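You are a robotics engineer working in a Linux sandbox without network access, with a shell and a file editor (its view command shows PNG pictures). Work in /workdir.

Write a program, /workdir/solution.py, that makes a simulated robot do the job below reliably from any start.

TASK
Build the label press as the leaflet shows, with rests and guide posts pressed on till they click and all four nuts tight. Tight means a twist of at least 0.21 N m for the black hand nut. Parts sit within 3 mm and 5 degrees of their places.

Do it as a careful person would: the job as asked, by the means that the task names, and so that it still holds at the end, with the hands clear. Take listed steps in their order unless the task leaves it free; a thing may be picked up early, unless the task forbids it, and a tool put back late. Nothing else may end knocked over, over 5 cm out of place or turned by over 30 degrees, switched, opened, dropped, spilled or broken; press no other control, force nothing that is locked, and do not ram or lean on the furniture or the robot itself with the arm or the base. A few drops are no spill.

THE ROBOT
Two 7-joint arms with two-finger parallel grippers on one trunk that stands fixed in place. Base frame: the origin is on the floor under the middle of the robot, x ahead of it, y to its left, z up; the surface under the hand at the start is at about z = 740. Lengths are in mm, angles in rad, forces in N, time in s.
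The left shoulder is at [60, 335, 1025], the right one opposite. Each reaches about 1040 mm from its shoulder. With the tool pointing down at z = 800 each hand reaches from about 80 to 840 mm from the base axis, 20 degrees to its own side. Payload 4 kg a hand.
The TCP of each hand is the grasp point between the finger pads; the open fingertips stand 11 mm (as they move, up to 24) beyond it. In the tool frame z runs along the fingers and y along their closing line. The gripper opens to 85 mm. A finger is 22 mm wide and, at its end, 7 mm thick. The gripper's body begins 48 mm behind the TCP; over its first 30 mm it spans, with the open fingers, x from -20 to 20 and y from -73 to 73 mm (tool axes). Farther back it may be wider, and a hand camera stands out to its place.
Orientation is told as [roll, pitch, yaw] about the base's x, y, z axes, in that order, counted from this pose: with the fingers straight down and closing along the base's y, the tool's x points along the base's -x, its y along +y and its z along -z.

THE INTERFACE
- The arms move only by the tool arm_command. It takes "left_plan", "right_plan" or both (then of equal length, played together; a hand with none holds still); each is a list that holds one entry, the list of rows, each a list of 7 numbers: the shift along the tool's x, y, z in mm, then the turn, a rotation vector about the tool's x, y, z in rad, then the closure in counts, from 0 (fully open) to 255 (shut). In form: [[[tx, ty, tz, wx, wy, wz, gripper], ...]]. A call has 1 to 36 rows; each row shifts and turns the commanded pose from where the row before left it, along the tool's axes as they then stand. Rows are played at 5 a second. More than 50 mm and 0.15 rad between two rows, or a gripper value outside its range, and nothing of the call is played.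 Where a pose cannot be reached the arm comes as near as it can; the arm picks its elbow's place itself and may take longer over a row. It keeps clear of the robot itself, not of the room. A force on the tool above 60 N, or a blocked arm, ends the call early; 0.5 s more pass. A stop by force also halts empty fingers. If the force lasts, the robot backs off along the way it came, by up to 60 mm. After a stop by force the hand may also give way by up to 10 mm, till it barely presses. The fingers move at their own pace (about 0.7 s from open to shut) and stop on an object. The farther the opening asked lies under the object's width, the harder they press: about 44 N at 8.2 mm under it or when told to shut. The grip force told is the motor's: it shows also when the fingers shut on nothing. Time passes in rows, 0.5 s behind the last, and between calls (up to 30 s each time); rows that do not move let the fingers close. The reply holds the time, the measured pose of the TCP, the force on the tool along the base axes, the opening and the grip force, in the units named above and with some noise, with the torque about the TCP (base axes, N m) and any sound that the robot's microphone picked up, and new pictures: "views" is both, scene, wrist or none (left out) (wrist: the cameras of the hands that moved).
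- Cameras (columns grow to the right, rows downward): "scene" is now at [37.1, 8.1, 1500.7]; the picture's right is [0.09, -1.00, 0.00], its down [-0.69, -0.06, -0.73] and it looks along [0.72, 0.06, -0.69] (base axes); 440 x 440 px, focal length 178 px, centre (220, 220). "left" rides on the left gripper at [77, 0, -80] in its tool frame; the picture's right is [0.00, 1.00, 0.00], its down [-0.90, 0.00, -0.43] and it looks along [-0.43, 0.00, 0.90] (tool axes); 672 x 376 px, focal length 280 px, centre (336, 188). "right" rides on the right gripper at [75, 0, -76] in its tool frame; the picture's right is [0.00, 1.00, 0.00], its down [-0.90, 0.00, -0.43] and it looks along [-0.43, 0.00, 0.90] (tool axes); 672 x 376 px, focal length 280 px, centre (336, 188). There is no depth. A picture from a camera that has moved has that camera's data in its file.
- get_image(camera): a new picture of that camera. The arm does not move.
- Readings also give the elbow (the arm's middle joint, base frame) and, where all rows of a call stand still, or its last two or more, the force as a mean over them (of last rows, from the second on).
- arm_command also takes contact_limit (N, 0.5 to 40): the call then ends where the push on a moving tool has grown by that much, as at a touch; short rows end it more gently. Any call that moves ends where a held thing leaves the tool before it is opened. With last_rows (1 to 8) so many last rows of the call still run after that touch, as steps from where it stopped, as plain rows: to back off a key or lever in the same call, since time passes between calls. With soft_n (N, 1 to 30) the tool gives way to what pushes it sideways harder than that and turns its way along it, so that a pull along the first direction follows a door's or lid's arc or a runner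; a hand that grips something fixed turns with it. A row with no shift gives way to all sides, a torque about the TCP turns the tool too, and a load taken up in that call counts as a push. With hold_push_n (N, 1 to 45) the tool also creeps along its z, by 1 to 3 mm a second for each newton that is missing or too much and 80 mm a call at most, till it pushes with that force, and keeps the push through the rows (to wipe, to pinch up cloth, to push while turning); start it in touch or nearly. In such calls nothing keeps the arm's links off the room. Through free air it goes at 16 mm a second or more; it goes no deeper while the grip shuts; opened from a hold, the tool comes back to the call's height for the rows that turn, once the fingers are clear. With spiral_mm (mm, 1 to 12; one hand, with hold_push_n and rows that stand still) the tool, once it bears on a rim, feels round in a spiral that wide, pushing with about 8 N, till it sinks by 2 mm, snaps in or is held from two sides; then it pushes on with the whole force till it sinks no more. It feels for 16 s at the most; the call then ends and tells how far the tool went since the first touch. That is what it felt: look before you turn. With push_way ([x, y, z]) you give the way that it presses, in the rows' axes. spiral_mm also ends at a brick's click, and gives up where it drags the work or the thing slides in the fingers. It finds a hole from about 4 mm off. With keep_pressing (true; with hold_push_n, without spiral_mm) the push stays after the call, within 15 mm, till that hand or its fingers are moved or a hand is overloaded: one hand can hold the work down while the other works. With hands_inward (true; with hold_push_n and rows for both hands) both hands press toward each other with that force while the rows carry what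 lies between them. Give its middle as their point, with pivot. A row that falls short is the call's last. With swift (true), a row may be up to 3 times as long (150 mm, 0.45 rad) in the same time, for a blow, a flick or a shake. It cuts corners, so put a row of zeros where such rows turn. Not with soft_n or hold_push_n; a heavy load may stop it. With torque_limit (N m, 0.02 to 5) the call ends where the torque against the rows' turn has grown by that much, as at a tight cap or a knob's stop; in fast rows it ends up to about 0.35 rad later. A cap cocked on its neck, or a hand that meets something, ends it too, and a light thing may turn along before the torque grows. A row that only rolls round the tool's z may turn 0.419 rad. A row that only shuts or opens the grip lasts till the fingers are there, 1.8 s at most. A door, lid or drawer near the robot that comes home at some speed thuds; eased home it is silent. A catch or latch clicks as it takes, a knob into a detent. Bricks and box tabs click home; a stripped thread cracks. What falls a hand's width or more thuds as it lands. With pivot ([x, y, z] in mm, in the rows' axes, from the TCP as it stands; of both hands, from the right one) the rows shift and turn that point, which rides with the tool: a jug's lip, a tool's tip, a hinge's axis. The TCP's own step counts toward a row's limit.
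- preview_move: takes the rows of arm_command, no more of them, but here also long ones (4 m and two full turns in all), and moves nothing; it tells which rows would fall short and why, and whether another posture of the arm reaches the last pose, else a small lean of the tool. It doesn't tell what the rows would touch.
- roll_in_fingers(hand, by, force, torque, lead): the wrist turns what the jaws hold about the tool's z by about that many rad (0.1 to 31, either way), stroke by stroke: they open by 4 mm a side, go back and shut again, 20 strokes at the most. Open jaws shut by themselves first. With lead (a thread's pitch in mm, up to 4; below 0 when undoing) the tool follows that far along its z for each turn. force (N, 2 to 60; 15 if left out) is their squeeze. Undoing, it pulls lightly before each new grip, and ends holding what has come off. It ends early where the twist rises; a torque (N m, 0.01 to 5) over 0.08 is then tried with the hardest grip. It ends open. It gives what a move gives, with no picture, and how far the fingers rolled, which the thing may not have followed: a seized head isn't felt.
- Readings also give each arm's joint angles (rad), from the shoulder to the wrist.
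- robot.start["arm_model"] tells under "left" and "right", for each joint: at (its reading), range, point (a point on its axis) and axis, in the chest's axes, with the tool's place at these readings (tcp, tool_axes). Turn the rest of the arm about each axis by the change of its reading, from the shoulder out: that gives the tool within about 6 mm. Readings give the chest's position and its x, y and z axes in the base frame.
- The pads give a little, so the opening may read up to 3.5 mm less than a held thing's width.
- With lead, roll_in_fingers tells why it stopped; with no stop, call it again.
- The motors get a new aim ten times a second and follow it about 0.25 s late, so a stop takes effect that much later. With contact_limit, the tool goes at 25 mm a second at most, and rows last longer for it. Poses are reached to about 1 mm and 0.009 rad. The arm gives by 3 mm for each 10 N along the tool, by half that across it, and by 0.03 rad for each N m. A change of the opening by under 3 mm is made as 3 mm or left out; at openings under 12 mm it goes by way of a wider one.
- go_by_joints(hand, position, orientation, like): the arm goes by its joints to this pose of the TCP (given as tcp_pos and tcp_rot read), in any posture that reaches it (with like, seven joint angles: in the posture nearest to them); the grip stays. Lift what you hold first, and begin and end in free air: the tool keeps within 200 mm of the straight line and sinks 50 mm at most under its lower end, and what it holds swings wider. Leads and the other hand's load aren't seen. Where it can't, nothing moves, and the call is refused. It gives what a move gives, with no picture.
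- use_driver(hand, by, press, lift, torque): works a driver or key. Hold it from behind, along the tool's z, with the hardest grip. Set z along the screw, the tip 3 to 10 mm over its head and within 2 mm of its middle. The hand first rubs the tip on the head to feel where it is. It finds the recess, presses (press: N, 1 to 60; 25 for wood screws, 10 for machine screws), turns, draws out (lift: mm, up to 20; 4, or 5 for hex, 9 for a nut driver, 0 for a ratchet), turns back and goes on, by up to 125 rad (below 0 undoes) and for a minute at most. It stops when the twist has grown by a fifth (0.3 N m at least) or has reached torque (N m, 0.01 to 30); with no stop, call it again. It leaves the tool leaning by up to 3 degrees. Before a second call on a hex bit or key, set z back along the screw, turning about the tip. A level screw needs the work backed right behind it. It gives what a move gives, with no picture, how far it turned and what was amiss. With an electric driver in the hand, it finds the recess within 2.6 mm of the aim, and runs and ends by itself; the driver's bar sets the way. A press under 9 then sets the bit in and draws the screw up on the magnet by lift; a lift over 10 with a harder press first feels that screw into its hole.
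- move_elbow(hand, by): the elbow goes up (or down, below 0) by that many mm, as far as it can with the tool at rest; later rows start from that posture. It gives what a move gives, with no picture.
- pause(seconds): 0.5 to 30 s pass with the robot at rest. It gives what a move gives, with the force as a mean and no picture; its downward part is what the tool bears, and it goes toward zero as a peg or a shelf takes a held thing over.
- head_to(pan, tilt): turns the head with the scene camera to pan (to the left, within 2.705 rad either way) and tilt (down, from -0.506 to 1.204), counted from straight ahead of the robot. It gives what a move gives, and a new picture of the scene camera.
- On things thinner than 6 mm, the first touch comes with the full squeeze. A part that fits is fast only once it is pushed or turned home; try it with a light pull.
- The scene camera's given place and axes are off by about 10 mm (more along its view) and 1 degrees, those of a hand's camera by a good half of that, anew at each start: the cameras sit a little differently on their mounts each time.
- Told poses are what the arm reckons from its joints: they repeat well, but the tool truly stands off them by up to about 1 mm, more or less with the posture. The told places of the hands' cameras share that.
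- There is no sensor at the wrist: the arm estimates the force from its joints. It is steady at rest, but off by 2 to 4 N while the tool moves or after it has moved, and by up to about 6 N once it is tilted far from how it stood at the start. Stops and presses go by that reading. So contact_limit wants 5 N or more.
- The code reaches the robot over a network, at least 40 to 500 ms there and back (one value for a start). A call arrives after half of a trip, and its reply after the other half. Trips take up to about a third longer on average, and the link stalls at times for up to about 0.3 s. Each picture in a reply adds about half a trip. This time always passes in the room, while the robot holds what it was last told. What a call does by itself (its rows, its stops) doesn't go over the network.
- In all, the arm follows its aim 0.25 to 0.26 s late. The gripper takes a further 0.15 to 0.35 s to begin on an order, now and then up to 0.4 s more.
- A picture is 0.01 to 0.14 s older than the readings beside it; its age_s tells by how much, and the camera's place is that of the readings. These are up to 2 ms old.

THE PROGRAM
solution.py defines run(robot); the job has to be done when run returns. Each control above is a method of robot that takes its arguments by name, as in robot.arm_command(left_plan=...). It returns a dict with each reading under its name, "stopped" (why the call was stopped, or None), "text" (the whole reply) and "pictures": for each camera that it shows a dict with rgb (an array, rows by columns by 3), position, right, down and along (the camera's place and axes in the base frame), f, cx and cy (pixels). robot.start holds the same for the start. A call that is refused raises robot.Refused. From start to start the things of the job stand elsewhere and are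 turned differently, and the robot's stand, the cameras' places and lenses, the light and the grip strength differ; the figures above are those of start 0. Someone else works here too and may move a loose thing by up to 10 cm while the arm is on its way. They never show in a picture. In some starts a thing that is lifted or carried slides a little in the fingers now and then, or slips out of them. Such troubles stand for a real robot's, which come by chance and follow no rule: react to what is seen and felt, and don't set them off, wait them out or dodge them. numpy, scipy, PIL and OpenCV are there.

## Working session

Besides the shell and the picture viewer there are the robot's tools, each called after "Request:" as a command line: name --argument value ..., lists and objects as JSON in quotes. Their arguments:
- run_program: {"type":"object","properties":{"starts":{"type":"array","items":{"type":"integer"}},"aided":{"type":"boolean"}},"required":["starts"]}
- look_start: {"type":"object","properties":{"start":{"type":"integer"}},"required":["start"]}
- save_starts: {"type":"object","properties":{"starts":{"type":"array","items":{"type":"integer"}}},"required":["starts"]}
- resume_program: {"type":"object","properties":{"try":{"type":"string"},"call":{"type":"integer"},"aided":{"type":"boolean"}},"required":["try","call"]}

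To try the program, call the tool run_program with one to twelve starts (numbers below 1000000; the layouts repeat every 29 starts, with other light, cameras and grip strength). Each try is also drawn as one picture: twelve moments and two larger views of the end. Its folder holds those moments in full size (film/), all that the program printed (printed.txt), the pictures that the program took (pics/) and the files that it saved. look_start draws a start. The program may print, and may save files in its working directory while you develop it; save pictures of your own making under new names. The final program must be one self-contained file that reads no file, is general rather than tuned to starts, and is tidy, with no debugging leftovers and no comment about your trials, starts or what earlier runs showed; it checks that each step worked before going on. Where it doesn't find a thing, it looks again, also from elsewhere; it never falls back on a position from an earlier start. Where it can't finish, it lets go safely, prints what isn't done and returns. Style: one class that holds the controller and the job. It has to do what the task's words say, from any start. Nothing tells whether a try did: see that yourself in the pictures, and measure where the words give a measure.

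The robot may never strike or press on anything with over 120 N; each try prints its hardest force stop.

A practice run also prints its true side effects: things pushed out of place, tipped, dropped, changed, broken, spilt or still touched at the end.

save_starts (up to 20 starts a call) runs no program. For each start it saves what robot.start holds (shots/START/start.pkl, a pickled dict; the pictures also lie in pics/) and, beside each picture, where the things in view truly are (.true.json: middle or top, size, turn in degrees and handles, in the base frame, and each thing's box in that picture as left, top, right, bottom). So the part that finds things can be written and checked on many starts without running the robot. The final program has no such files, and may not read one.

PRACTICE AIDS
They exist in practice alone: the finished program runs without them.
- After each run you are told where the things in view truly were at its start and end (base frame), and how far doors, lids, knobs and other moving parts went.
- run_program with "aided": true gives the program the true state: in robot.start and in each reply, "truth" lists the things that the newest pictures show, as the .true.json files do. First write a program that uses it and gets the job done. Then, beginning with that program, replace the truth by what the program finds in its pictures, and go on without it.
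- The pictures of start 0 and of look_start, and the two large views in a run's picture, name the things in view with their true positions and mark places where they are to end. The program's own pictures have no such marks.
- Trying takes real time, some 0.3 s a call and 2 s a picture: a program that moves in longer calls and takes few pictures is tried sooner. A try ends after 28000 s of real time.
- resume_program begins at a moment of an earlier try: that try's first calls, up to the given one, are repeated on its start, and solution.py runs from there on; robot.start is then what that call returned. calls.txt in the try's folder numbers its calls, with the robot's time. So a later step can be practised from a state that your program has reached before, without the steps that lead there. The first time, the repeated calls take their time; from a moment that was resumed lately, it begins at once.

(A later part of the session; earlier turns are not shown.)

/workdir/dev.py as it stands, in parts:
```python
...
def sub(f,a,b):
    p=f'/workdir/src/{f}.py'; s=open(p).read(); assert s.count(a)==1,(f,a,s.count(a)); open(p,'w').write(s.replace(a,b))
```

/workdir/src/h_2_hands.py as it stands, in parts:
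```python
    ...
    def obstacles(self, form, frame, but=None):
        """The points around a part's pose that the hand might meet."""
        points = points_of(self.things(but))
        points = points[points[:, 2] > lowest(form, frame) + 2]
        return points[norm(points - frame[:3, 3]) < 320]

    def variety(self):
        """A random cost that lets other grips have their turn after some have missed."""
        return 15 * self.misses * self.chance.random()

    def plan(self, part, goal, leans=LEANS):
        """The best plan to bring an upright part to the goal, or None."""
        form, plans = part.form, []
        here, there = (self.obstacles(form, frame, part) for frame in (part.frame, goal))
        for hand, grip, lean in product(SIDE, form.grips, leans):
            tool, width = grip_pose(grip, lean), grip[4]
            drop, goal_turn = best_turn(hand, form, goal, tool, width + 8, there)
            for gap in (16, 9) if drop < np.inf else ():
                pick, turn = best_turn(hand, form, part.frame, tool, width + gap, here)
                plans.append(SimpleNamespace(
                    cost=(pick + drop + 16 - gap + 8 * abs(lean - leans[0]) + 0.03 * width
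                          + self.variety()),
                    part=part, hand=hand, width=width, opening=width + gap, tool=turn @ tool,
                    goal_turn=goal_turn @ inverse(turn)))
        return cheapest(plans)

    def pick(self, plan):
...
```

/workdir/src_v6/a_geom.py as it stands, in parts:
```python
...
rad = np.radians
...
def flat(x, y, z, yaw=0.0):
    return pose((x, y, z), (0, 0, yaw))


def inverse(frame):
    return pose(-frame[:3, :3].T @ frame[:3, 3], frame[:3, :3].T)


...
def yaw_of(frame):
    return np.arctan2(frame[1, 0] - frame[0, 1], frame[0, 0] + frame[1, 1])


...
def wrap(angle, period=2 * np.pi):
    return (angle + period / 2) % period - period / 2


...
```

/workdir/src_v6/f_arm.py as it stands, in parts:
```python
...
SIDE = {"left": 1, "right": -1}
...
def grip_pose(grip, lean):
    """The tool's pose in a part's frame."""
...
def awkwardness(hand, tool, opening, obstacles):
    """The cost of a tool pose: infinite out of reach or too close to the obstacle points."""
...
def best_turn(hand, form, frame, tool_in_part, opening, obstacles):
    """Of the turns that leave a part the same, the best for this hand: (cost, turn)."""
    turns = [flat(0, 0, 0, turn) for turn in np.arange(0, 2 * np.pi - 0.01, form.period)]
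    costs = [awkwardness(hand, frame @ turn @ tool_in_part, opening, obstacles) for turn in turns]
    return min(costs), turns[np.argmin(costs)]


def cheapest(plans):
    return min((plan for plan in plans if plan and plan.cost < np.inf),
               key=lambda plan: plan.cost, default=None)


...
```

```bash
cd /workdir && grep -n "best_turn\|goal_turn\|ROUND\|def yaw_of\|period" src/*.py && cat src/a_geom.py src/c_parts.py
```

```text
src/a_geom.py:53:def yaw_of(frame):
src/a_geom.py:61:def wrap(angle, period=2 * np.pi):
src/a_geom.py:62:    return (angle + period / 2) % period - period / 2
src/c_parts.py:4:# heading, width); "period" is the turn about z after which a part is the same again.
src/c_parts.py:10:ROUND = rad(15)
src/c_parts.py:28:                 face=0.0, period=2 * np.pi)
src/c_parts.py:39:    return shape(edges, [(-x, x, -y, y, 0, height)], face=height, period=np.pi, **facts)
src/c_parts.py:49:                 body=shape(rods=(0, 0, *body)), face=z1, period=ROUND, **facts)
src/c_parts.py:61:                 body=shape(boxes=boxes[0]), period=2 * np.pi, tumbles=False, grips=grips)
src/c_parts.py:73:                 count=1, face=17.0, period=2 * np.pi, tumbles=False, covers=PLATEN, grips=grips)
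src/e_find.py:66:    yaws = np.arange(0, min(form.period, np.pi) - 0.01, ROUND if size < 40 else rad(6))
src/e_find.py:86:    step = 0 if form.period == ROUND and abs(frame[2, 2]) > 0.99 else 1.5 / radius_of(form)
src/e_find.py:116:             for turn in ((0, np.pi) if form.period > np.pi else (0,))]
src/e_find.py:186:    on_its_side = form.period == ROUND and abs(up[2]) < 0.7
src/f_arm.py:90:    is_round, axes = form.period == ROUND, frame[:3, :3].T
src/f_arm.py:131:def best_turn(hand, form, frame, tool_in_part, opening, obstacles):
src/f_arm.py:133:    turns = [flat(0, 0, 0, turn) for turn in np.arange(0, 2 * np.pi - 0.01, form.period)]
src/h_2_hands.py:21:            drop, goal_turn = best_turn(hand, form, goal, tool, width + 8, there)
src/h_2_hands.py:23:                pick, turn = best_turn(hand, form, part.frame, tool, width + gap, here)
src/h_2_hands.py:28:                    goal_turn=goal_turn @ inverse(turn)))
src/h_2_hands.py:111:        stances = [flat(0, 0, 0, yaw) for yaw in np.arange(0, part.form.period - 0.01, QUARTER)]
src/h_2_hands.py:116:                    self.put_down(plan, spot @ plan.goal_turn)
src/h_3_job.py:14:            for grip, lean, turn in product(grips, rad([25, 35, 45]), np.arange(-8, 9) * ROUND)
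src/h_3_job.py:112:            seat = self.see_board(view, [(form, held)]) @ place @ plan.goal_turn
src/h_3_job.py:115:            seat = flat(*tips - (0, 0, entry), yaw_of(held if form.period == ROUND else seat))
src/h_3_job.py:221:        self.bring(plan, raised(self.board @ place @ plan.goal_turn, entry + 12))
import re
from contextlib import suppress
from functools import lru_cache, partial
from itertools import islice, product
from types import SimpleNamespace

import cv2
import numpy as np
from scipy.spatial.transform import Rotation

rad = np.radians


# ---------------------------------------------------------------- poses (4 x 4, mm)

def pose(position=(0, 0, 0), turn=(0, 0, 0)):
    """A pose from a position and a rotation vector or matrix."""
    result = np.eye(4)
    turn = np.asarray(turn, float)
    result[:3, :3] = turn if turn.ndim == 2 else cv2.Rodrigues(turn)[0]
    result[:3, 3] = position
    return result


def flat(x, y, z, yaw=0.0):
    return pose((x, y, z), (0, 0, yaw))


def inverse(frame):
    return pose(-frame[:3, :3].T @ frame[:3, 3], frame[:3, :3].T)


def carry(frame, points):
    return np.asarray(points, float) @ frame[:3, :3].T + frame[:3, 3]


def shifted(frame, by):
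    return pose(frame[:3, 3] + by, frame[:3, :3])


def raised(frame, by):
    return shifted(frame, (0, 0, by))


def at_least(frame, height):
    return raised(frame, max(0, height - frame[2, 3]))


def turn_of(frame):
    return Rotation.from_matrix(frame[:3, :3]).as_rotvec()


def yaw_of(frame):
    return np.arctan2(frame[1, 0] - frame[0, 1], frame[0, 0] + frame[1, 1])


def tilt_of(frame):
    return np.arccos(np.clip(frame[2, 2], -1, 1))


def wrap(angle, period=2 * np.pi):
    return (angle + period / 2) % period - period / 2


def norm(vector):
    return np.linalg.norm(vector, axis=-1)


def alike(a, b, distance, angle):
    return norm((a - b)[:3, 3]) < distance and norm(turn_of(inverse(a) @ b)) < angle


def about_point(frame, point, turn):
    """A pose turned about a point of its own by a rotation vector in its own axes."""
    return frame @ pose(point, turn) @ pose(-np.asarray(point))


def tool_pose(position, heading, lean):
    """The fingers lean from straight down toward the heading; the camera is on top."""
    return flat(*position, heading) @ pose(turn=(0, -lean, 0)) @ pose(turn=(np.pi, 0, 0))


# ---------------------------------------------------------------- the press and its parts
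# Each part's frame: x toward the back of the press, y to the left, z up from its underside.
# The board's frame lies in its top face. A grip is (x, y, z of the fingers' lowest corner,
# heading, width); "period" is the turn about z after which a part is the same again.

TABLE = 740.0
BOARD_TOP = TABLE + 25.5
TABLE_AREA = (512.0, 1000.0, -645.0, 645.0)
QUARTER = np.pi / 2
ROUND = rad(15)


def board_shape():
    edges = [rectangle(-119.6, 119.6, -134.6, 134.6, 0, wall=-25.5, step=6),
             rectangle(-119.6, 119.6, -134.6, 134.6, -25.5, weight=0.5, wall=25.5, step=6),
             rectangle(-60.5, 0.5, -52.5, 52.5, 0, painted=True),
             rectangle(53, 63, -80, 80, 14, weight=0.5)]
    rods = []
    for side in (-1, 1):
        edges += [circle(-95, side * 60, 0, 11.3, painted=True),
                  circle(-70, side * 105.5, 0, 11.3, painted=True)]
        for x, y, radius, height in ((-30, 35, 4, 6.5), (-95, 60, 4, 6.5), (-70, 105.5, 5, 14),
                                     (64, 112, 4, 31.5), (106, 112, 4, 45.5)):
            rods.append((x, side * y, radius, 0, height))
            edges.append(circle(x, side * y, height, radius - 0.5, weight=0.3, count=12))
    boxes = [(-120, 120, -135, 135, TABLE - BOARD_TOP, 0), (53, 63, -80, 80, 0, 14)]
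    return shape(edges, boxes, rods, name="press board", colour="brown", count=1,
                 face=0.0, period=2 * np.pi)


def slab_shape(x, y, height, holes, groove=None, **facts):
    """A block with two through holes; groove is the level of the face that has one."""
    edges = [uprights(-x, x, -y, y, 0, height, weight=0.4)]
    for z in (0, height):
        spans = ((-x, -5.2), (5.2, x)) if z == groove else ((-x, x),)
        edges += [rectangle(*span, -y, y, z, wall=height - 2 * z, step=2.5, most=26)
                  for span in spans]
        edges += [circle(*hole, z, 4.5, wall=height - 2 * z) for hole in holes]
    return shape(edges, [(-x, x, -y, y, 0, height)], face=height, period=np.pi, **facts)


def round_shape(body, stubs=(), rings=(), **facts):
    """The body and the stubs on its ends are (radius, z0, z1); rings are (z, radius, weight)."""
    radius, z0, z1 = body
    edges = [circle(0, 0, z0, radius, weight=0.6, wall=z1 - z0, count=32),
             circle(0, 0, z1, radius, wall=z0 - z1, count=32)]
    edges += [circle(0, 0, z, r, weight=weight, count=32) for z, r, weight in rings]
    return shape(edges, rods=[(0, 0, *rod) for rod in (body, *stubs)], outlined=[(0, 0, *body)],
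                 body=shape(rods=(0, 0, *body)), face=z1, period=ROUND, **facts)


def bar_shape():
    edges = [rectangle(-21, 21, -100, 100, 10, most=36)]
    boxes, rods = [(-21, 21, -100, 100, 0, 10), (8, 16, -124, 124, 1, 9)], []
    for side in (-1, 1):
        edges += [circle(-5, side * 55, 36, 3.4, count=16)]
        edges += [line((x, side * 103, 5), (x, side * 122, 5), weight=0.25) for x in (8, 16)]
        rods.append((-5, side * 55, 4, 10, 36))
    grips = [(-5, side * 55, 12.5, heading, 8) for side in (-1, 1) for heading in (0, np.pi)]
    return shape(edges, boxes, rods, name="hinge bar", colour="steel", count=1, face=10.0,
                 body=shape(boxes=boxes[0]), period=2 * np.pi, tumbles=False, grips=grips)


def screen_shape():
    edges = [rectangle(-75.7, 75.7, -95, 95, 17, step=5), rectangle(-56, 56, -75, 75, 17, step=5),
             rectangle(60.3, 109.9, -74.7, 74.7, 17.8, step=5)]
    edges += [circle(95.9, side * 55, 17.8, 4.5) for side in (-1, 1)]
    wood = [(-75.7, -56, -95, 95, 0, 17), (56, 75.7, -95, 95, 0, 17),
            (-75.7, 75.7, 75, 95, 0, 17), (-75.7, 75.7, -95, -75, 0, 17)]
    grips = [(25, side * 85, 3.5, heading, 20) for side in (-1, 1) for heading in (0, np.pi)]
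    boxes = wood + [(60.3, 109.9, -75, 75, 15, 17.8), (-56, 56, -75, 75, -0.2, 0.4)]
    return shape(edges, boxes, name="printing screen", colour="wood", body=shape(boxes=wood),
                 count=1, face=17.0, period=2 * np.pi, tumbles=False, covers=PLATEN, grips=grips)


BOARD = board_shape()
BAR = bar_shape()
PLATEN = slab_shape(28, 50, 9, [(0, -35), (0, 35)], name="white platen", colour="white", count=1,
                    grips=[(0, 0, 1.8, QUARTER, 56)])
SCREEN = screen_shape()
STRIP = slab_shape(9.5, 74.8, 9.3, [(0, -55), (0, 55)], name="brass strip", colour="brass", count=1,
                   grips=[(0, 0, 1.8, QUARTER, 19)])
BLOCK = slab_shape(33, 11, 20, [(-21, 0), (21, 0)], groove=20, name="blue bearing block",
                   colour="blue", count=2, grips=[(-3, 0, 2.5, 0, 22), (0, 0, 2.5, QUARTER, 66)])
TOP = slab_shape(33, 11, 14, [(-21, 0), (21, 0)], groove=0, name="yellow bearing top",
                 colour="yellow", count=2, covers=BAR,
                 grips=[(19, 0, 2, 0, 22), (0, 0, 2, QUARTER, 66)])
REST = round_shape((9, 0, 11.6), (), [(0, 4.7, 1)], name="red rubber rest", colour="red", count=2,
                   clicks=True, grips=[(0, 0, 2, 0, 18)])
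POST = round_shape((9.5, 0, 25), [(4.5, 25, 30)], [(30, 4.5, 0.4), (0, 5.2, 1)],
                   name="white guide post", colour="white", count=2,
                   clicks=True, grips=[(0, 0, 4, 0, 19), (-7, 0, 4, 0, 19)])
NUT = round_shape((14.6, 4.5, 15.5), [(8.3, 0, 4.5)],
                  [(15.5, 7.5, 1), (15.5, 4.3, 1), (0, 8.3, 1), (0, 4.5, 1)],
                  name="black hand nut", colour="black", count=4, grips=[(0, 0, 3, 0, 29.5)])
PARTS = (SCREEN, BAR, PLATEN, STRIP, BLOCK, TOP, NUT, POST, REST)

# The leaflet's steps: the part, its place on the board, and the height over that place at
# which it first meets its pins or studs.
STEPS = [(form, pose(place), entry) for form, place, entry in (
    (PLATEN, (-30, 0, 0), 6.5),
    (REST, (-95, 60, 0), 6.5), (REST, (-95, -60, 0), 6.5),
    (POST, (-70, 105.5, 0), 14), (POST, (-70, -105.5, 0), 14),
    (BLOCK, (85, 112, 0), 45.5), (BLOCK, (85, -112, 0), 45.5),
    (BAR, (73, 0, 14), 8),
    (TOP, (85, 112, 20), 25.5), (TOP, (85, -112, 20), 25.5),
    (NUT, (106, -112, 34), 11.5), (NUT, (106, 112, 34), 11.5),
    (SCREEN, (-27.9, 0, 12.3), 26),
    (STRIP, (68, 0, 30), 20.5),
    (NUT, (68, -55, 39.5), 11.5), (NUT, (68, 55, 39.5), 11.5),
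)]
```

```bash
cd /workdir && cat src/h_3_job.py
```

```text
    # ------------------------------------------------------------ sliding the board

    def handle(self, hand, goal):
        """How a hand holds the board by a guide post or its bare pin: pose on the board, width."""
        place = pose((-70, 105.5 * SIDE[hand], 0))
        grips = ([(x, 0, 4, 0, 19) for x in (0, -5, -10)] if self.filled(place)
                 else [(0, 0, 2.5, 0, 10)])
        points = carry(inverse(self.board), self.obstacles(POST, self.board @ place))
        points = points[norm(points[:, :2] - place[:2, 3]) > 11]
        plan = cheapest(
            SimpleNamespace(hand=hand, tool=tool, width=grip[4], cost=-grip[0] + sum(
                awkwardness(hand, board @ tool, grip[4] + 14, carry(board, points))
                for board in (self.board, goal)))
            for grip, lean, turn in product(grips, rad([25, 35, 45]), np.arange(-8, 9) * ROUND)
            for tool in [place @ flat(0, 0, 0, turn) @ grip_pose(grip, lean)])
        if not plan:
            raise RuntimeError("the board cannot be reached")
        return plan

    def lane(self, goal, count=6):
        """The board's poses on its way to the goal."""
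        return [flat(*(self.board + share * (goal - self.board))[:3, 3],
                     (1 - share) * yaw_of(self.board) + share * yaw_of(goal))
                for share in np.linspace(0, 1, count)]

    def in_the_way(self, goal):
        """The loose parts that the board would meet, or come to stand too close to."""
        return [part for part in self.loose() if any(
            distance_to(BOARD, board, carry(part.frame, surface_of(part.form))) < room
            for board, room in zip(self.lane(goal), (-2, 6, 6, 6, 6, 25)))
            and lowest(part.form, part.frame) < BOARD_TOP - 5]

    def slide_board(self, goal):
        """Slides the board over the table with both hands, unless its way proves not to be free."""
        plans = {hand: self.handle(hand, goal) for hand in SIDE}
        tools = {}
        self.park("right")
        for hand, plan in plans.items():
            self.closure[hand] = 0.0
            self.travel(hand, raised(self.board @ plan.tool, HOVER))
            view = self.look(hand)
            tools[hand] = self.see_board(view) @ plan.tool
            self.take_in(view)
        if self.missing() or self.in_the_way(goal):
            return
        if not all(self.come_down(hand, tools[hand], plan.width + 14) for hand, plan in plans.items()):
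            raise RuntimeError("the board cannot be gripped")
        self.closure = {hand: closure_for(0) for hand in SIDE}
        self.play({hand: [self.aim[hand]] for hand in SIDE})
        if not all(self.grips(plan) for plan in plans.values()):
            raise RuntimeError("the board cannot be gripped")
        start, ahead = self.board, (goal - self.board)[:3, 3]
        goal = shifted(goal, 3 * ahead / max(norm(ahead), 3))      # the arms give a little
        count = int(norm(ahead) / 8 + abs(yaw_of(goal) - yaw_of(start)) / 0.04) + 3
        self.play({hand: [board @ inverse(start) @ self.aim[hand] for board in self.lane(goal, count)]
                   for hand in SIDE})
        self.board = on_table(self.tool("left") @ inverse(plans["left"].tool))
        self.closure = {hand: closure_for(plans[hand].width + 14) for hand in SIDE}
        self.play({hand: [self.aim[hand]] for hand in SIDE})
        self.play({hand: [raised(self.aim[hand], z) for z in (10, 40, 75, 100)] for hand in SIDE})
        self.see_board(self.look("left"))

    def clear_or_slide(self, goals):
        """Takes one part out of the way to the easiest goal, or else slides the board there."""
        goal = min(goals, key=lambda goal: len(self.in_the_way(goal)))
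        parts = self.in_the_way(goal)
        if not parts:
            self.slide_board(goal)
        elif not self.set_aside(parts[0], parts[0].frame[:3, 3],
                                [(BOARD, board) for board in self.lane(goal)]):
            self.stand_up(parts[0])

    def move_board(self, goals):
        """Brings the board to one of the goals."""
        for _ in range(12):
            self.account_for_parts()
            if any(alike(self.board, goal, 5, 0.04) for goal in goals):
                return
            self.clear_or_slide(goals)
        raise RuntimeError("the board could not be moved")

    def draw_board_near(self, form, goal, leans):
        """Keeps the board where the step can be done and its feet stay well on the table.
        The nuts need it close by, since they are turned with the hand straight down."""
        least, best, most = (105, 130, 500) if form.clicks or form is PLATEN else (92, 99, 140)
        if not (least < self.board[0, 3] - self.edge < most
                and self.plan(SimpleNamespace(form=form, frame=goal), goal, leans)):
            self.move_board([flat(self.edge + best, y, BOARD_TOP) for y in (0, 10, -10)])

    # ------------------------------------------------------------ fitting the parts

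    def see_held(self, view, plan):
        """Measures how the part sits in the fingers."""
        form, frame = plan.part.form, view.tool @ plan.held
        about = flat(*carry(view.tool, (0, 0, 15))[:2], frame[2, 3], heading_of(view.tool))
        spread = (2, 2, 1.5, *np.array([2, 2, 6]) * 1e-4 * radius_of(form))
        frame, share, _ = max((fit([view], form, start, spread, (), (6, 4, 3, 2, 1.5), about)
                               for start in (frame, search(view, form, [frame], 8))),
                              key=lambda result: result[1])
        if share < 0.45:
            raise RuntimeError(f"the {form.name} is not in the fingers as it should be")
        plan.held = inverse(view.tool) @ frame
        return frame

    def line_up(self, plan, place, entry):
        """Holds the part over its place on the board; gives the tool's pose with the part home.
        The picture gives the line of sight to the pins' tips; their height is known."""
        hand, form = plan.hand, plan.part.form
        for _ in range(3):
            view = self.look(hand)
            held = self.see_held(view, plan)
            seat = self.see_board(view, [(form, held)]) @ place @ plan.goal_turn
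            tips = on_level(view, project(view, carry(seat, (0, 0, entry))),
                            BOARD_TOP + place[2, 3] + entry)
            seat = flat(*tips - (0, 0, entry), yaw_of(held if form.period == ROUND else seat))
            tool = seat @ inverse(plan.held)
            self.aim[hand] = view.tool
            if alike(seat, raised(held, seat[2, 3] - held[2, 3]), 3, 0.03):
                break
            self.move(hand, raised(tool, entry + 12))
        return tool

    def put_on(self, plan, place, entry):
        """Sets the held part onto its pins or studs; gives the tool's pose with the part home.
        A part with holes that comes down on their tips feels round for them."""
        hand, form = plan.hand, plan.part.form
        limit, deepest, enough = 15, -3, max(0.6 * min(entry, 8), form.clicks * (entry - 4))
        if form is NUT:
            limit, deepest, enough = 7, entry - 7, entry - 2.5
        for _ in range(3):
            tool = self.line_up(plan, place, entry)
            if self.move(hand, raised(tool, entry + 4), step=8):
                break
            caught = all(self.touch(hand, raised(tool, deepest), limit) + deepest > enough
                         for _ in range(2))
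            if caught and form is not BAR:
                self.play({hand: [self.aim[hand]] * 5}, hold_push_n=max(8, limit - 3), spiral_mm=3,
                          push_way=(-self.tool(hand)[2, :3]).tolist())
                self.aim[hand] = self.tool(hand)
                tool = shifted(tool, (self.aim[hand] - tool)[:3, 3] * (1, 1, 0))
            if self.tool(hand)[2, 3] - tool[2, 3] < enough or form is NUT:
                return tool
            self.move(hand, raised(tool, entry + 12), step=8)
        raise RuntimeError(f"the {form.name} would not go on")

    def press_on(self, plan, tool):
        """Lets go of a rest or post and presses it down with the fingertips till it clicks."""
        hand = plan.hand
        top = carry(tool @ plan.held, (0, 0, plan.part.form.rods[:, 4].max()))
        press = shifted(tool, top - carry(tool, (-8, 0, fingertip(0))))
        self.let_go(hand, plan.width + 8, 45)
        for force in (26, 33, 40):
            if not self.clicked:
                self.set_jaws(hand, 0)
                self.aim[hand] = self.tool(hand)
                self.move(hand, raised(press, 12))
                self.touch(hand, raised(press, -18), force)
                self.move(hand, raised(press, 30))
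        return self.clicked

    def tighten(self, plan, tool):
        """Lets the nut settle on its stud and centres the hand on it. Then screws it down till
        the twist has twice risen to well over what is asked."""
        hand, turned, stops = plan.hand, 0.0, 0
        centred = pose([*(tool @ plan.held)[:2, 3], tool[2, 3] + 3], tool[:3, :3])
        self.held = None
        self.set_jaws(hand, plan.width + 14)
        self.move(hand, raised(centred, 3), step=4)
        while stops < 2 and turned < 100:
            before = self.reading[hand + "_joint angles"][6]
            stops += "rose to the torque" in self.call(
                "roll_in_fingers", hand=hand, by=31, lead=1.25, torque=0.42 if turned < 55 else 0.3)
            self.aim[hand] = self.tool(hand)
            if self.opening(hand) < 0.8 * plan.width:
                return False
            rolled = re.search(r"fingers rolled: (\S+)", self.reading["text"])
            turned += max(float(rolled[1]) if rolled else 0, 5)
            self.set_jaws(hand, plan.width + 14)
            back = SIDE[hand] * (before - self.reading[hand + "_joint angles"][6])
            self.play({hand: [self.aim[hand] @ flat(0, 0, 0, turn)
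                              for turn in np.linspace(0, back, int(abs(back) / 0.35) + 2)]})
            self.move(hand, centred, step=4)
        return stops > 0

    def sits(self, hand, form, place):
        """Whether the pictures show a part in its place; in doubt, from several sides."""
        views = [self.look(hand)]
        for _ in range(2):
            seat = self.see_board(views[0], [(form, self.board @ place)]) @ place
            frame, share, _ = fit(views, form, seat, (2, 2, 2, 0.02, 0.02, 0.02), self.things())
            if share > 0.6 and alike(seat, frame, 3, rad(4)):
                return True
            if len(views) == 1:
                views = self.look_round(seat[:3, 3])
        return False

    def check_again(self, form, place, entry):
        """Makes sure that a part which merely lies in its place is still there, or puts it back."""
        seat = self.board @ place
        view = self.look_at("left", seat[:3, 3], 220)
        loose = [(part.form, part.frame) for part in self.loose()]
        for part in self.fitted():
            if part.form is form and in_sight(view, carry(seat, inside_of(form)), loose).mean() > 0.5:
                self.lose(part, seat)
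                if self.sits("left", form, place):
                    part.place = place
        self.fit_part(form, place, entry)

    def fit_part(self, form, place, entry):
        """One step of the leaflet. A nut has to come tight, a rest or post has to click, and
        any other part has to show in its place."""
        if self.filled(place):
            return
        self.account_for_parts()
        if form.covers and not any(part.form is form for part in self.fitted()):
            self.check_again(*next(step for step in STEPS if step[0] is form.covers))
        leans, reached = ((0.0,), raised(place, entry)) if form is NUT else (LEANS, place)
        self.draw_board_near(form, self.board @ reached, leans)
        plan = self.take(form, self.board @ reached, leans)
        hand, part = plan.hand, plan.part
        self.bring(plan, raised(self.board @ place @ plan.goal_turn, entry + 12))
        self.clicked = False
        tool = self.put_on(plan, place, entry)
        self.lose(part, self.board @ place)
        fasten = self.tighten if form is NUT else self.press_on if form.clicks else None
        if fasten and fasten(plan, tool):
            part.place = place
        self.let_go(hand, max(plan.width + 8, self.opening(hand)), (tool - self.aim[hand])[2, 3] + HOVER)
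        self.set_jaws(hand, 85)
        if fasten:
            self.see_board(self.look(hand))
        elif self.sits(hand, form, place):
            part.place = place
        if part.place is None:
            raise RuntimeError(f"the {form.name} does not sit in its place")

    # ------------------------------------------------------------ the whole job

    def clear_hands(self):
        """Sets down what is held, and takes both hands up and away."""
        for hand in SIDE:
            self.aim[hand] = self.tool(hand)
        if self.held:
            plan = self.held
            now = self.tool(plan.hand) @ plan.held
            for spot in self.free_spots(plan.part, now[:3, 3], [now]):
                if awkwardness(plan.hand, spot @ inverse(plan.held), plan.opening,
                               self.obstacles(plan.part.form, spot, plan.part)) < np.inf:
                    self.put_down(plan, spot)
                    self.lose(plan.part, spot)
                    break
        for hand in SIDE:
            if self.aim[hand][2, 3] < 900:
                self.let_go(hand, self.opening(hand) + 10, 50)
        self.park(*SIDE)

    def attempt(self, step):
        """Does a step; after a mishap it clears the hands, looks at the board and tries again."""
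        for number in range(6):
            try:
                if number:
                    self.clear_hands()
                if number and self.board is not None:
                    self.see_board(self.look_at("left", self.board[:3, 3], 290, rad(-20)), (), 110)
                return step()
            except (RuntimeError, self.robot.Refused) as error:
                trouble = error
        raise trouble

    def steps(self):
        return [("look over the table", self.survey),
                *((f"fit a {step[0].name}", partial(self.fit_part, *step)) for step in STEPS),
                ("slide the press back", lambda: self.move_board([self.board_home]))]

    def build(self):
        steps = self.steps()
        try:
            while steps:
                self.attempt(steps[0][1])
                steps.pop(0)
            print("The press is built.")
        except Exception as error:
            print(f"Stopped: {error}. Not done: {', '.join(name for name, _ in steps)}.")
        try:
            self.attempt(self.clear_hands)
        except Exception as error:
            print(f"The hands could not be taken clear: {error}.")


def run(robot):
    PressBuilder(robot).build()
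```

```bash
cd /workdir && cp -r src src_v7 && cat > /tmp/e.py <<'EOF'
from dev import sub
sub('f_arm', '''def best_turn(hand, form, frame, tool_in_part, opening, obstacles):
    """Of the turns that leave a part the same, the best for this hand: (cost, turn)."""
    turns = [flat(0, 0, 0, turn) for turn in np.arange(0, 2 * np.pi - 0.01, form.period)]
    costs = [awkwardness(hand, frame @ turn @ tool_in_part, opening, obstacles) for turn in turns]
    return min(costs), turns[np.argmin(costs)]
''', '''def turn_costs(hand, frame, turns, tool_in_part, opening, obstacles):
    """The cost of a grip on a part for each of several turns about the part's z."""
    return np.array([
        awkwardness(hand, frame @ flat(0, 0, 0, turn) @ tool_in_part, opening, obstacles)
        for turn in turns])
''')
sub('h_2_hands', '''        """The best plan to bring an upright part to the goal, or None."""
        form, plans = part.form, []
        here, there = (self.obstacles(form, frame, part) for frame in (part.frame, goal))
        for hand, grip, lean in product(SIDE, form.grips, leans):
            tool, width = grip_pose(grip, lean), grip[4]
            drop, goal_turn = best_turn(hand, form, goal, tool, width + 8, there)
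            for gap in (16, 9) if drop < np.inf else ():
                pick, turn = best_turn(hand, form, part.frame, tool, width + gap, here)
                plans.append(SimpleNamespace(
                    cost=(pick + drop + 16 - gap + 8 * abs(lean - leans[0]) + 0.03 * width
                          + self.variety()),
                    part=part, hand=hand, width=width, opening=width + gap, tool=turn @ tool,
                    goal_turn=goal_turn @ inverse(turn)))
        return cheapest(plans)
''', '''        """The best plan to bring an upright part to the goal, or None. Any turn that leaves
        the part the same will do at either end, but it is rather not swung end for end."""
        form, plans = part.form, []
        here, there = (self.obstacles(form, frame, part) for frame in (part.frame, goal))
        turns = np.arange(0, 2 * np.pi - 0.01, form.period)
        swings = yaw_of(goal) - yaw_of(part.frame) + np.subtract.outer(turns, turns)
        detours = 30 * (np.abs(wrap(swings)) > rad(100))
        for hand, grip, lean in product(SIDE, form.grips, leans):
            tool, width = grip_pose(grip, lean), grip[4]
            drops = turn_costs(hand, goal, turns, tool, width + 8, there)
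            for gap in (16, 9) if drops.min() < np.inf else ():
                picks = turn_costs(hand, part.frame, turns, tool, width + gap, here)
                costs = np.add.outer(drops, picks) + detours
                drop, pick = turns[list(np.unravel_index(costs.argmin(), costs.shape))]
                plans.append(SimpleNamespace(
                    cost=(costs.min() + 16 - gap + 8 * abs(lean - leans[0]) + 0.03 * width
                          + self.variety()),
                    part=part, hand=hand, width=width, opening=width + gap,
                    tool=flat(0, 0, 0, pick) @ tool, goal_turn=flat(0, 0, 0, drop - pick)))
        return cheapest(plans)
''')
EOF
python3 /tmp/e.py 2>&1 || PYTHONPATH=/workdir python3 /tmp/e.py; grep -n best_turn *.py src/*.py | grep -v "^solution\|^lib\|^t_res" | head; cat devwrap.py; cat t1.py
```

```text
# ================= development wrapper
import pickle as _pk, time as _time, os as _os, traceback as _tb
np.set_printoptions(precision=2,suppress=True,linewidth=200)
_FORMS={f.name:f for f in PARTS}
def _fmt(a):
    if isinstance(a,(float,np.floating)): return '%.2f'%a
    if isinstance(a,np.ndarray) and a.shape==(4,4): return '<%.1f %.1f %.1f | %.1f %.1f %.1f>'%(*a[:3,3],*np.degrees(Rotation.from_matrix(a[:3,:3]).as_euler('xyz')))
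    return str(a)
_fit=fit; _last=[None,None]
def fit(*a,**k):
    r=_fit(*a,**k); _last[1]=_last[0]; _last[0]=(a[2],*r); return r
class Dev(PressBuilder):
    nview=0; ncall=0; KEEP=('aim','closure','mount','offset','board','board_home','edge','nview','ncall')
    def note(self,*a):
        with open('log.txt','a') as f: f.write(' '.join(_fmt(x) for x in a)+'\n')
    def say(self,*a):
        self.note(*a); print(' '.join(_fmt(x) for x in a))
    def call(self,control,**k):
        self.ncall+=1
        s=super().call(control,**k); r=self.reading
        hands=[h for h in SIDE if h+'_plan' in k or k.get('hand')==h] or list(SIDE)
        extra=[l for l in r['text'].split('\n') if not l.startswith(('left_','right_','chest','head','time_s','left joints','right joints'))]
        for h in hands:
            T=self.tool(h); n=len(k[h+'_plan'][0]) if h+'_plan' in k else control
            A=self.aim[h]
            for row in k.get(h+'_plan',[[]])[0]: A=A@pose(row[:3],row[3:6])
            e=np.degrees(turn_of(T@inverse(A)))
            self.note(f"  #{self.ncall} {r['time_s']} {h[0]} {n} {np.round(T[:3,3],1)} hd {np.degrees(heading_of(T)):.0f} err {np.round((T-A)[:3,3],1)} {np.round(e,1)} F {r[h+'_force']} T {r[h+'_torque']} op {r[h+'_opening']}/{r[h+'_gripper_force']} J {np.round(r[h+'_joint angles'],1)}",' '.join(extra)[:700])
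        return s
    def look(self,hand):
        v=super().look(hand); self.ncall+=1; self.nview+=1; v.n=self.nview; v.hand=hand; v.call=self.ncall
        _pk.dump(dict({k:x for k,x in vars(v).items() if k not in('image','tensor','masks')},rgb=self._rgb,truth=self._truth,board=self.board,world=[(p.form.name,p.frame) for p in self.loose()],fitted=[(p.form.name,p.place) for p in self.fitted()],held=self.held and (self.held.part.form.name,self.held.held)),open(f'view_{self.nview}.pkl','wb'))
        self.note(f"  #{self.ncall} view {self.nview} {hand}")
        return v
    def take_in(self,view,*a,**k):
        was=[p.frame for p in self.parts]; super().take_in(view,*a,**k)
        ch=[(p.form.name.split()[-1],None if w is None else w[:2,3].round().tolist(),None if p.frame is None else p.frame[:2,3].round().tolist()) for p,w in zip(self.parts,was) if (w is None)!=(p.frame is None) or (w is not None and norm((w-p.frame)[:3,3])>6)]
        if ch: self.note('  take_in',' '.join(f'{n}:{a}->{b}' for n,a,b in ch))
    def pick(self,plan):
        t=plan.part.frame@plan.tool
        self.note('pick',plan.part.form.name,plan.part.frame,plan.hand,'cost',plan.cost,'w',plan.width,plan.opening,'hd %.0f lean %.0f'%(np.degrees(heading_of(t)),180-np.degrees(tilt_of(t))))
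        ok=super().pick(plan); self.note('picked',ok); return ok
    def see_held(self,view,plan):
        was=view.tool@plan.held
        _pk.dump((plan.part.form.name,was),open(f'held_{view.n}.pkl','wb'))
        f=None
        try:
            f=super().see_held(view,plan); return f
        finally:
            last=_last[0] if f is None else next(x for x in _last[::-1] if x[1] is f)
            f=last[1]; H=flat(*was[:3,3],heading_of(view.tool))
            self.note('  held',f,'share',last[2],'moved',(inverse(H)@f)[:3,3],np.degrees(H[:3,:3].T@turn_of(f@inverse(was))))
    def see_board(self,view,*a,**k):
        try: return super().see_board(view,*a,**k)
        finally: self.note('  board',_last[0][1],'share',*_last[0][2:])
    def sits(self,hand,form,place):
        n=self.nview; ok=super().sits(hand,form,place); seat,f,share,_=_last[0]
        self.note('check',ok,'views',self.nview-n,share,(inverse(seat)@f)[:3,3],np.degrees(turn_of(inverse(seat)@f))); return ok
    def put_on(self,plan,place,entry):
        t=super().put_on(plan,place,entry); self.note('put_on left',self.tool(plan.hand)[2,3]-t[2,3]); return t
    def touch(self,hand,goal,limit,*a):
        left=super().touch(hand,goal,limit,*a); self.note('  touch',limit,'left',left); return left
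    def look_closely(self,part,point):
        t=_time.process_time(); super().look_closely(part,point)
        self.note('closely',part.form.name,np.array(point),'views',self.nview-3,'->',part.frame,'cpu',_time.process_time()-t)
    def find(self,part):
        self.note('find',part.form.name,part.last,'fallen',part.fallen); super().find(part); self.note('found',part.frame)
    def stand_up(self,part):
        self.note('stand_up',part.form.name,part.frame); super().stand_up(part)
    def put_down(self,plan,spot):
        self.note('put_down',plan.part.form.name,spot,plan.hand,'w',plan.width,'tool',spot@inverse(plan.held)); super().put_down(plan,spot)
    def make_room(self,part):
        self.note('make_room',part.form.name); super().make_room(part)
    def slide_board(self,goal):
        self.note('slide',self.board,'->',goal); super().slide_board(goal); self.note('slid',self.board)
    def save(self,i):
        D={k:getattr(self,k) for k in self.KEEP if hasattr(self,k)}
        D['parts']=[(p.form.name,{k:x for k,x in vars(p).items() if k!='form'}) for p in self.parts]
        _pk.dump(D,open(f'state_{i}.pkl','wb'))
    def load(self,D):
        D=dict(D); self.held=None; self.clicked=False; self.edge=510.
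        for k,x in D.items(): setattr(self,k,[SimpleNamespace(**{'form':_FORMS[n],'last':None,'fallen':False,**d}) for n,d in x] if k=='parts' else x)
        if 'board_home' not in D: self.board_home=self.board
    first=0; last=99
    def steps(self):
        def wrapped(i,name,step):
            tries=[0]
            def go():
                if not tries[0]: self.save(i); self.note('=== step',i,name,'after call',self.ncall,'t',self.reading['time_s'])
                tries[0]+=1
                try: step()
                except Exception as e:
                    self.say('TROUBLE step',i,repr(e)); self.note(_tb.format_exc()); raise
                self.save(i+1)
            return go
        return [(name,wrapped(i,name,step)) for i,(name,step) in enumerate(super().steps()) if self.first<=i<=self.last]
    def clear_hands(self):
        self.note('clear_hands')
        try: super().clear_hands()
        except Exception as e:
            self.say('TROUBLE clearing',repr(e)); self.note(_tb.format_exc()); raise
    def go(self,first=0,last=99):
        self.first,self.last=first,last; self.build(); self.say('calls',self.ncall,'t',self.reading['time_s'])
class _Spy:
    def __init__(self,robot): self._r=robot
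    def __getattr__(self,k): return getattr(self._r,k)
    def get_image(self,camera):
        r=self._r.get_image(camera=camera); self.owner._rgb=r['pictures'][camera]['rgb']; self.owner._truth=r.get('truth'); return r
def dev(robot,state=None,cls=None):
    spy=_Spy(robot)
    if state is not None:
        import base64
        D=_pk.loads(base64.b64decode(state))
        st=dict(robot.start); st['pictures']={h:dict(position=[0,0,0],right=[1,0,0],down=[0,1,0],along=[0,0,1]) for h in SIDE}; spy.start=st
    b=(cls or Dev)(spy); spy.owner=b
    if state is not None: b.load(D)
    return b
def run(robot):
    dev(robot).go()
```

```bash
cd /workdir && cat src/g_ctl.py src/h_1_look.py
```

```text
# ---------------------------------------------------------------- the controller and the job

FINGERS_DOWN = np.diag([-1.0, 1.0, -1.0])
SHORT = "fell short"


class PressBuilder:
    """Drives the two arms and builds the press. A loose part has a frame, a fitted one a place
    on the board, a missing one neither. What does not work out raises RuntimeError."""

    def __init__(self, robot):
        self.robot = robot
        self.reading = robot.start
        self.aim = {hand: self.tool(hand) for hand in SIDE}
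        self.closure = {hand: 0.0 for hand in SIDE}
        self.mount = {hand: inverse(self.tool(hand)) @ camera_pose(robot.start["pictures"][hand])
                      for hand in SIDE}
        self.offset = {hand: np.eye(4) for hand in SIDE}
        self.board = self.board_home = None
        self.edge = np.inf
        self.parts = [SimpleNamespace(form=form, frame=None, place=None, last=None, fallen=False)
                      for form in PARTS for _ in range(form.count)]
        self.held = None
        self.clicked = False
        self.misses, self.chance = 0, np.random.default_rng(0)

    # ------------------------------------------------------------ moving

    def tool(self, hand):
        turn = Rotation.from_euler("xyz", self.reading[hand + "_tcp_rot"]).as_matrix()
        return pose(self.reading[hand + "_tcp_pos"], turn @ FINGERS_DOWN)

    def opening(self, hand):
        return self.reading[hand + "_opening"]

    def call(self, control, **arguments):
        """Works a control; gives why it stopped early, or an empty text."""
        self.reading = getattr(self.robot, control)(**arguments)
        self.clicked |= bool(re.search(r"heard:.*(snap|click)", self.reading["text"]))
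        return self.reading["stopped"] or ""

    def play(self, ways, **options):
        """Takes each hand through its tool poses, one a row; gives why it stopped early."""
        stopped = ""
        for first in range(0, max(len(poses) for poses in ways.values()), 36):
            plans = {}
            for hand, poses in ways.items():
                poses = [self.aim[hand], *poses[first:first + 36]]
                steps = [inverse(a) @ b for a, b in zip(poses, poses[1:])]
                plans[hand + "_plan"] = [[[*step[:3, 3].tolist(), *turn_of(step).tolist(),
                                           self.closure[hand]] for step in steps]]
            stopped = self.call("arm_command", **plans, **options)
            for hand, poses in ways.items():
                self.aim[hand] = poses[first:first + 36][-1]
                if not alike(self.tool(hand), self.aim[hand], 15, 0.1):
                    stopped = stopped or SHORT
            if stopped:
                self.aim.update({hand: self.tool(hand) for hand in ways})
            if self.held and ("left the tool" in stopped or not self.grips(self.held)):
                plan, self.held = self.held, None
                self.lose(plan.part, self.tool(plan.hand) @ plan.held)
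                raise RuntimeError(f"the {plan.part.form.name} slipped out of the fingers")
            if stopped:
                break
        return stopped

    def move(self, hand, *goals, step=42.0, **options):
        poses = [self.aim[hand]]
        for goal in goals:
            poses += way(poses[-1], goal, step)
        poses = [within_reach(hand, tool) for tool in poses[1:] + poses[-1:]]
        return self.play({hand: poses}, **options)

    def touch(self, hand, goal, limit, step=1.5):
        """Goes toward the goal till it meets that force; gives the height that is left."""
        self.aim[hand] = self.tool(hand)
        self.move(hand, goal, step=step, contact_limit=limit)
        return self.tool(hand)[2, 3] - goal[2, 3]

    def travel(self, hand, goal):
        """Goes up clear of everything, across, and down to the goal. If the arm falls short,
        it tries once more from its usual posture."""
        for again in (False, True):
            if again:
                self.settle(hand)
            stopped = self.move(hand, at_least(self.aim[hand], 870), at_least(goal, 870), goal)
            if not stopped:
                return
            if stopped != SHORT:
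                raise RuntimeError(f"the {hand} arm met something on its way")

    def set_jaws(self, hand, opening):
        self.closure[hand] = closure_for(opening)
        self.play({hand: [self.aim[hand]]})

    def home(self, hand):
        return tool_pose((490, 530 * SIDE[hand], 980), 0, LEAN)

    def park(self, *hands):
        for hand in hands:
            if not alike(self.aim[hand], self.home(hand), 30, 0.2):
                self.travel(hand, self.home(hand))

    def go_over(self, hand, goal):
        """Brings an empty hand to the goal, open, with the other one out of the way."""
        self.park(*(other for other in SIDE if other != hand))
        self.closure[hand] = 0.0
        self.travel(hand, goal)

    def settle(self, hand):
        """Takes the arm home in its usual posture, with the camera riding on top of the hand."""
        goal = self.home(hand)
        if self.aim[hand][2, 3] < 950:
            self.move(hand, at_least(self.aim[hand], 900), goal)
        angles = Rotation.from_matrix(goal[:3, :3] @ FINGERS_DOWN).as_euler("xyz")
        self.call("go_by_joints", hand=hand, position=goal[:3, 3].tolist(),
                  orientation=angles.tolist(), like=[0, 0.4, 0, 1.8, 0, 0.5, 0])
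        self.aim[hand] = self.tool(hand)

    # ------------------------------------------------------------ looking

    def look(self, hand):
        picture = self.robot.get_image(camera=hand)["pictures"][hand]
        told = camera_pose(picture)
        return SimpleNamespace(
            image=cv2.GaussianBlur(picture["rgb"].astype(np.float32), (0, 0), 0.6),
            f=picture["f"], centre=np.array([picture["cx"], picture["cy"]]) - 0.5, grain=4.0,
            told=told, camera=told @ self.offset[hand], tool=self.tool(hand),
            opening=self.opening(hand), tensor=None, masks=None)

    def look_at(self, hand, target, distance, heading=0.0, lean=LEAN):
        """Looks at the target with the hand's camera, or from as near to there as it can."""
        tool = tool_pose((0, 0, 0), heading, lean)
        tool = shifted(tool, target - carry(tool @ self.mount[hand], (0, 0, distance)))
        self.go_over(hand, within_reach(hand, at_least(tool, 848), REACH - 10))
        return self.look(hand)

    def look_round(self, point):
        """Close views of a point from above and from three sides."""
        hand = "left" if point[1] > 0 else "right"
        views = [self.look_at(hand, point, 220, bearing(hand, point) + rad(heading), rad(lean))
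                 for heading, lean in ((0, 25), (-65, 55), (0, 0), (65, 55))]
        self.settle(hand)
        return views

    def loose(self, form=None):
        return [part for part in self.parts
                if part.frame is not None and (form is None or part.form is form)]

    def fitted(self):
        return [part for part in self.parts if part.place is not None]

    def filled(self, place):
        return any(alike(part.place, place, 1, 1) for part in self.fitted())

    def missing(self):
        return [part for part in self.parts if part.frame is None and part.place is None
                and not (self.held and self.held.part is part)]

    def things(self, but=None):
        """The board and all the known parts, each as (shape, pose)."""
        poses = [(part, self.board @ part.place) for part in self.fitted()]
        poses += [(part, part.frame) for part in self.loose()]
        if self.held:
            poses.append((self.held.part, self.tool(self.held.hand) @ self.held.held))
        return [(BOARD, self.board)] + [(part.form, frame) for part, frame in poses
                                        if part is not but]

    def lose(self, part, frame, fallen=True):
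        """Notes that a part is somewhere near the frame; a fallen one may lie in any way."""
        part.frame, part.place, part.last, part.fallen = None, None, frame[:3, 3], fallen

    def take_in(self, view, wanted=None):
        """Brings the poses of the loose parts up to date; the wanted one has to show."""
        for part in self.loose():
            others = self.things(but=part)
            if part is wanted or shows_whole(view, part.form, part.frame, others):
                share, frame = confirm(view, part.form, part.frame, 7, others, 0.62)
                if share:
                    part.frame = frame
                elif part is wanted or colour_share(view, part.form, part.frame, others) < 0.15:
                    self.lose(part, part.frame, fallen=False)
        for form in PARTS:
            parts = [part for part in self.missing() if part.form is form and not part.fallen]
            for frame in detect(view, form, self.things()) if parts else ():
                if parts and not any(overlap((form, frame), thing) for thing in self.things()):
                    parts.pop(0).frame = frame

    def look_closely(self, part, point):
        """Makes out from several sides whether, and how, a missing part lies near a point."""
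        views = self.look_round(point)
        if distance_to(BOARD, self.board, np.array([point])) < 40:
            with suppress(RuntimeError):
                self.see_board(views[0])
        frame = detect_fallen(views, part.form, point, self.things())
        if frame is not None:
            part.frame, part.fallen = frame, False

    def find(self, part):
        """Looks for a missing part, first where it last was, then all over the table."""
        spots = np.array([(x, y, TABLE) for x in (620, 820) for y in range(-500, 501, 200)])
        if part.last is not None:
            spots = [part.last, *sorted(spots, key=lambda spot: norm(spot - part.last))]
        tried = []
        for closely, spot in product((True,) if part.fallen else (False, True), spots):
            hand = "left" if spot[1] > 0 else "right"
            view = self.look_at(hand, spot, 290, -0.4 * SIDE[hand] * closely)
            self.take_in(view)
            points = places_to_try(view, part.form, spot, self.things()) if closely else []
            for point in points + [spot] * (closely and spot is part.last):
                if part.frame is None and all(norm(point - other) > 25 for other in tried):
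                    tried.append(point)
                    self.look_closely(part, point)
            if part.frame is not None:
                return
        raise RuntimeError(f"a {part.form.name} cannot be found")

    def calibrate(self, hand):
        """Finds the board, and from several views of it how the camera truly sits on the hand."""
        side = SIDE[hand]
        for x, y in ((770, 0), (680, 0), (770, 150), (770, -150)):
            view = self.look_at(hand, (x, y, BOARD_TOP), 290, rad(-15) * side)
            board = detect_board(view)
            if board is not None:
                break
        else:
            raise RuntimeError("the board cannot be found")
        views, matches = [], []
        for ahead, distance, heading, lean in ((0, 0, 0, 0), (-30, 200, -70, 25), (0, 220, 20, 45),
                                               (-40, 190, -30, 8), (0, 190, -20, 30)):
            if distance:
                view = self.look_at(hand, board[:3, 3] + (ahead, 0, 0), distance,
                                    rad(heading) * side, rad(lean))
            frame, share, _ = sight_board(view, board, (-0.02, 0, 0.02))
            if share > 0.8:
                views.append(view)
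                matches.append(match_edges(view, BOARD, frame, (), 1.5))
                self.offset[hand], board = solve_mount(views, matches, on_table(board))
        errors = [np.median(np.abs(misfit(view, match, board, view.told @ self.offset[hand])))
                  for view, match in zip(views, matches)]
        if len(views) < 3 or max(errors) > 1.5:
            raise RuntimeError(f"the {hand} camera could not be calibrated")
        self.board = self.board_home = on_table(board)

    def survey(self):
        """Finds the board, the table's edge and the parts."""
        for hand in SIDE:
            self.settle(hand)
        for hand, side in SIDE.items():
            self.calibrate(hand)
            for x, y, heading in ((600, 60, -20), (620, 360, 0), (810, 330, 0)):
                view = self.look_at(hand, (x, y * side, TABLE), 290, rad(heading) * side)
                self.take_in(view)
                if x < 700:
                    self.edge = min(self.edge, table_edge(view))

    def see_board(self, view, others=(), reach=12):
        """The board's pose as this view shows it, with all that is fitted to it."""
        press = merged([(BOARD, np.zeros(3))]
                       + [(part.form, part.place[:3, 3]) for part in self.fitted()])
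        spread = (3, 3, 1, 0.004, 0.004, 0.02)
        frame, share, count = fit([view], press, self.board, spread, others, (6, 4, 3, 2, 1.5))
        if share < 0.6:
            turned = [self.board @ flat(0, 0, 0, turn)
                      for turn in np.arange(-reach // 4, reach // 4 + 1) * 0.015]
            frame = search(view, press, turned, reach, others)
            frame, share, count = fit([view], press, frame, spread, others)
        if share < 0.5 or count < 40:
            raise RuntimeError("the board is not where it was")
        self.board = on_table(frame)
        return frame
```

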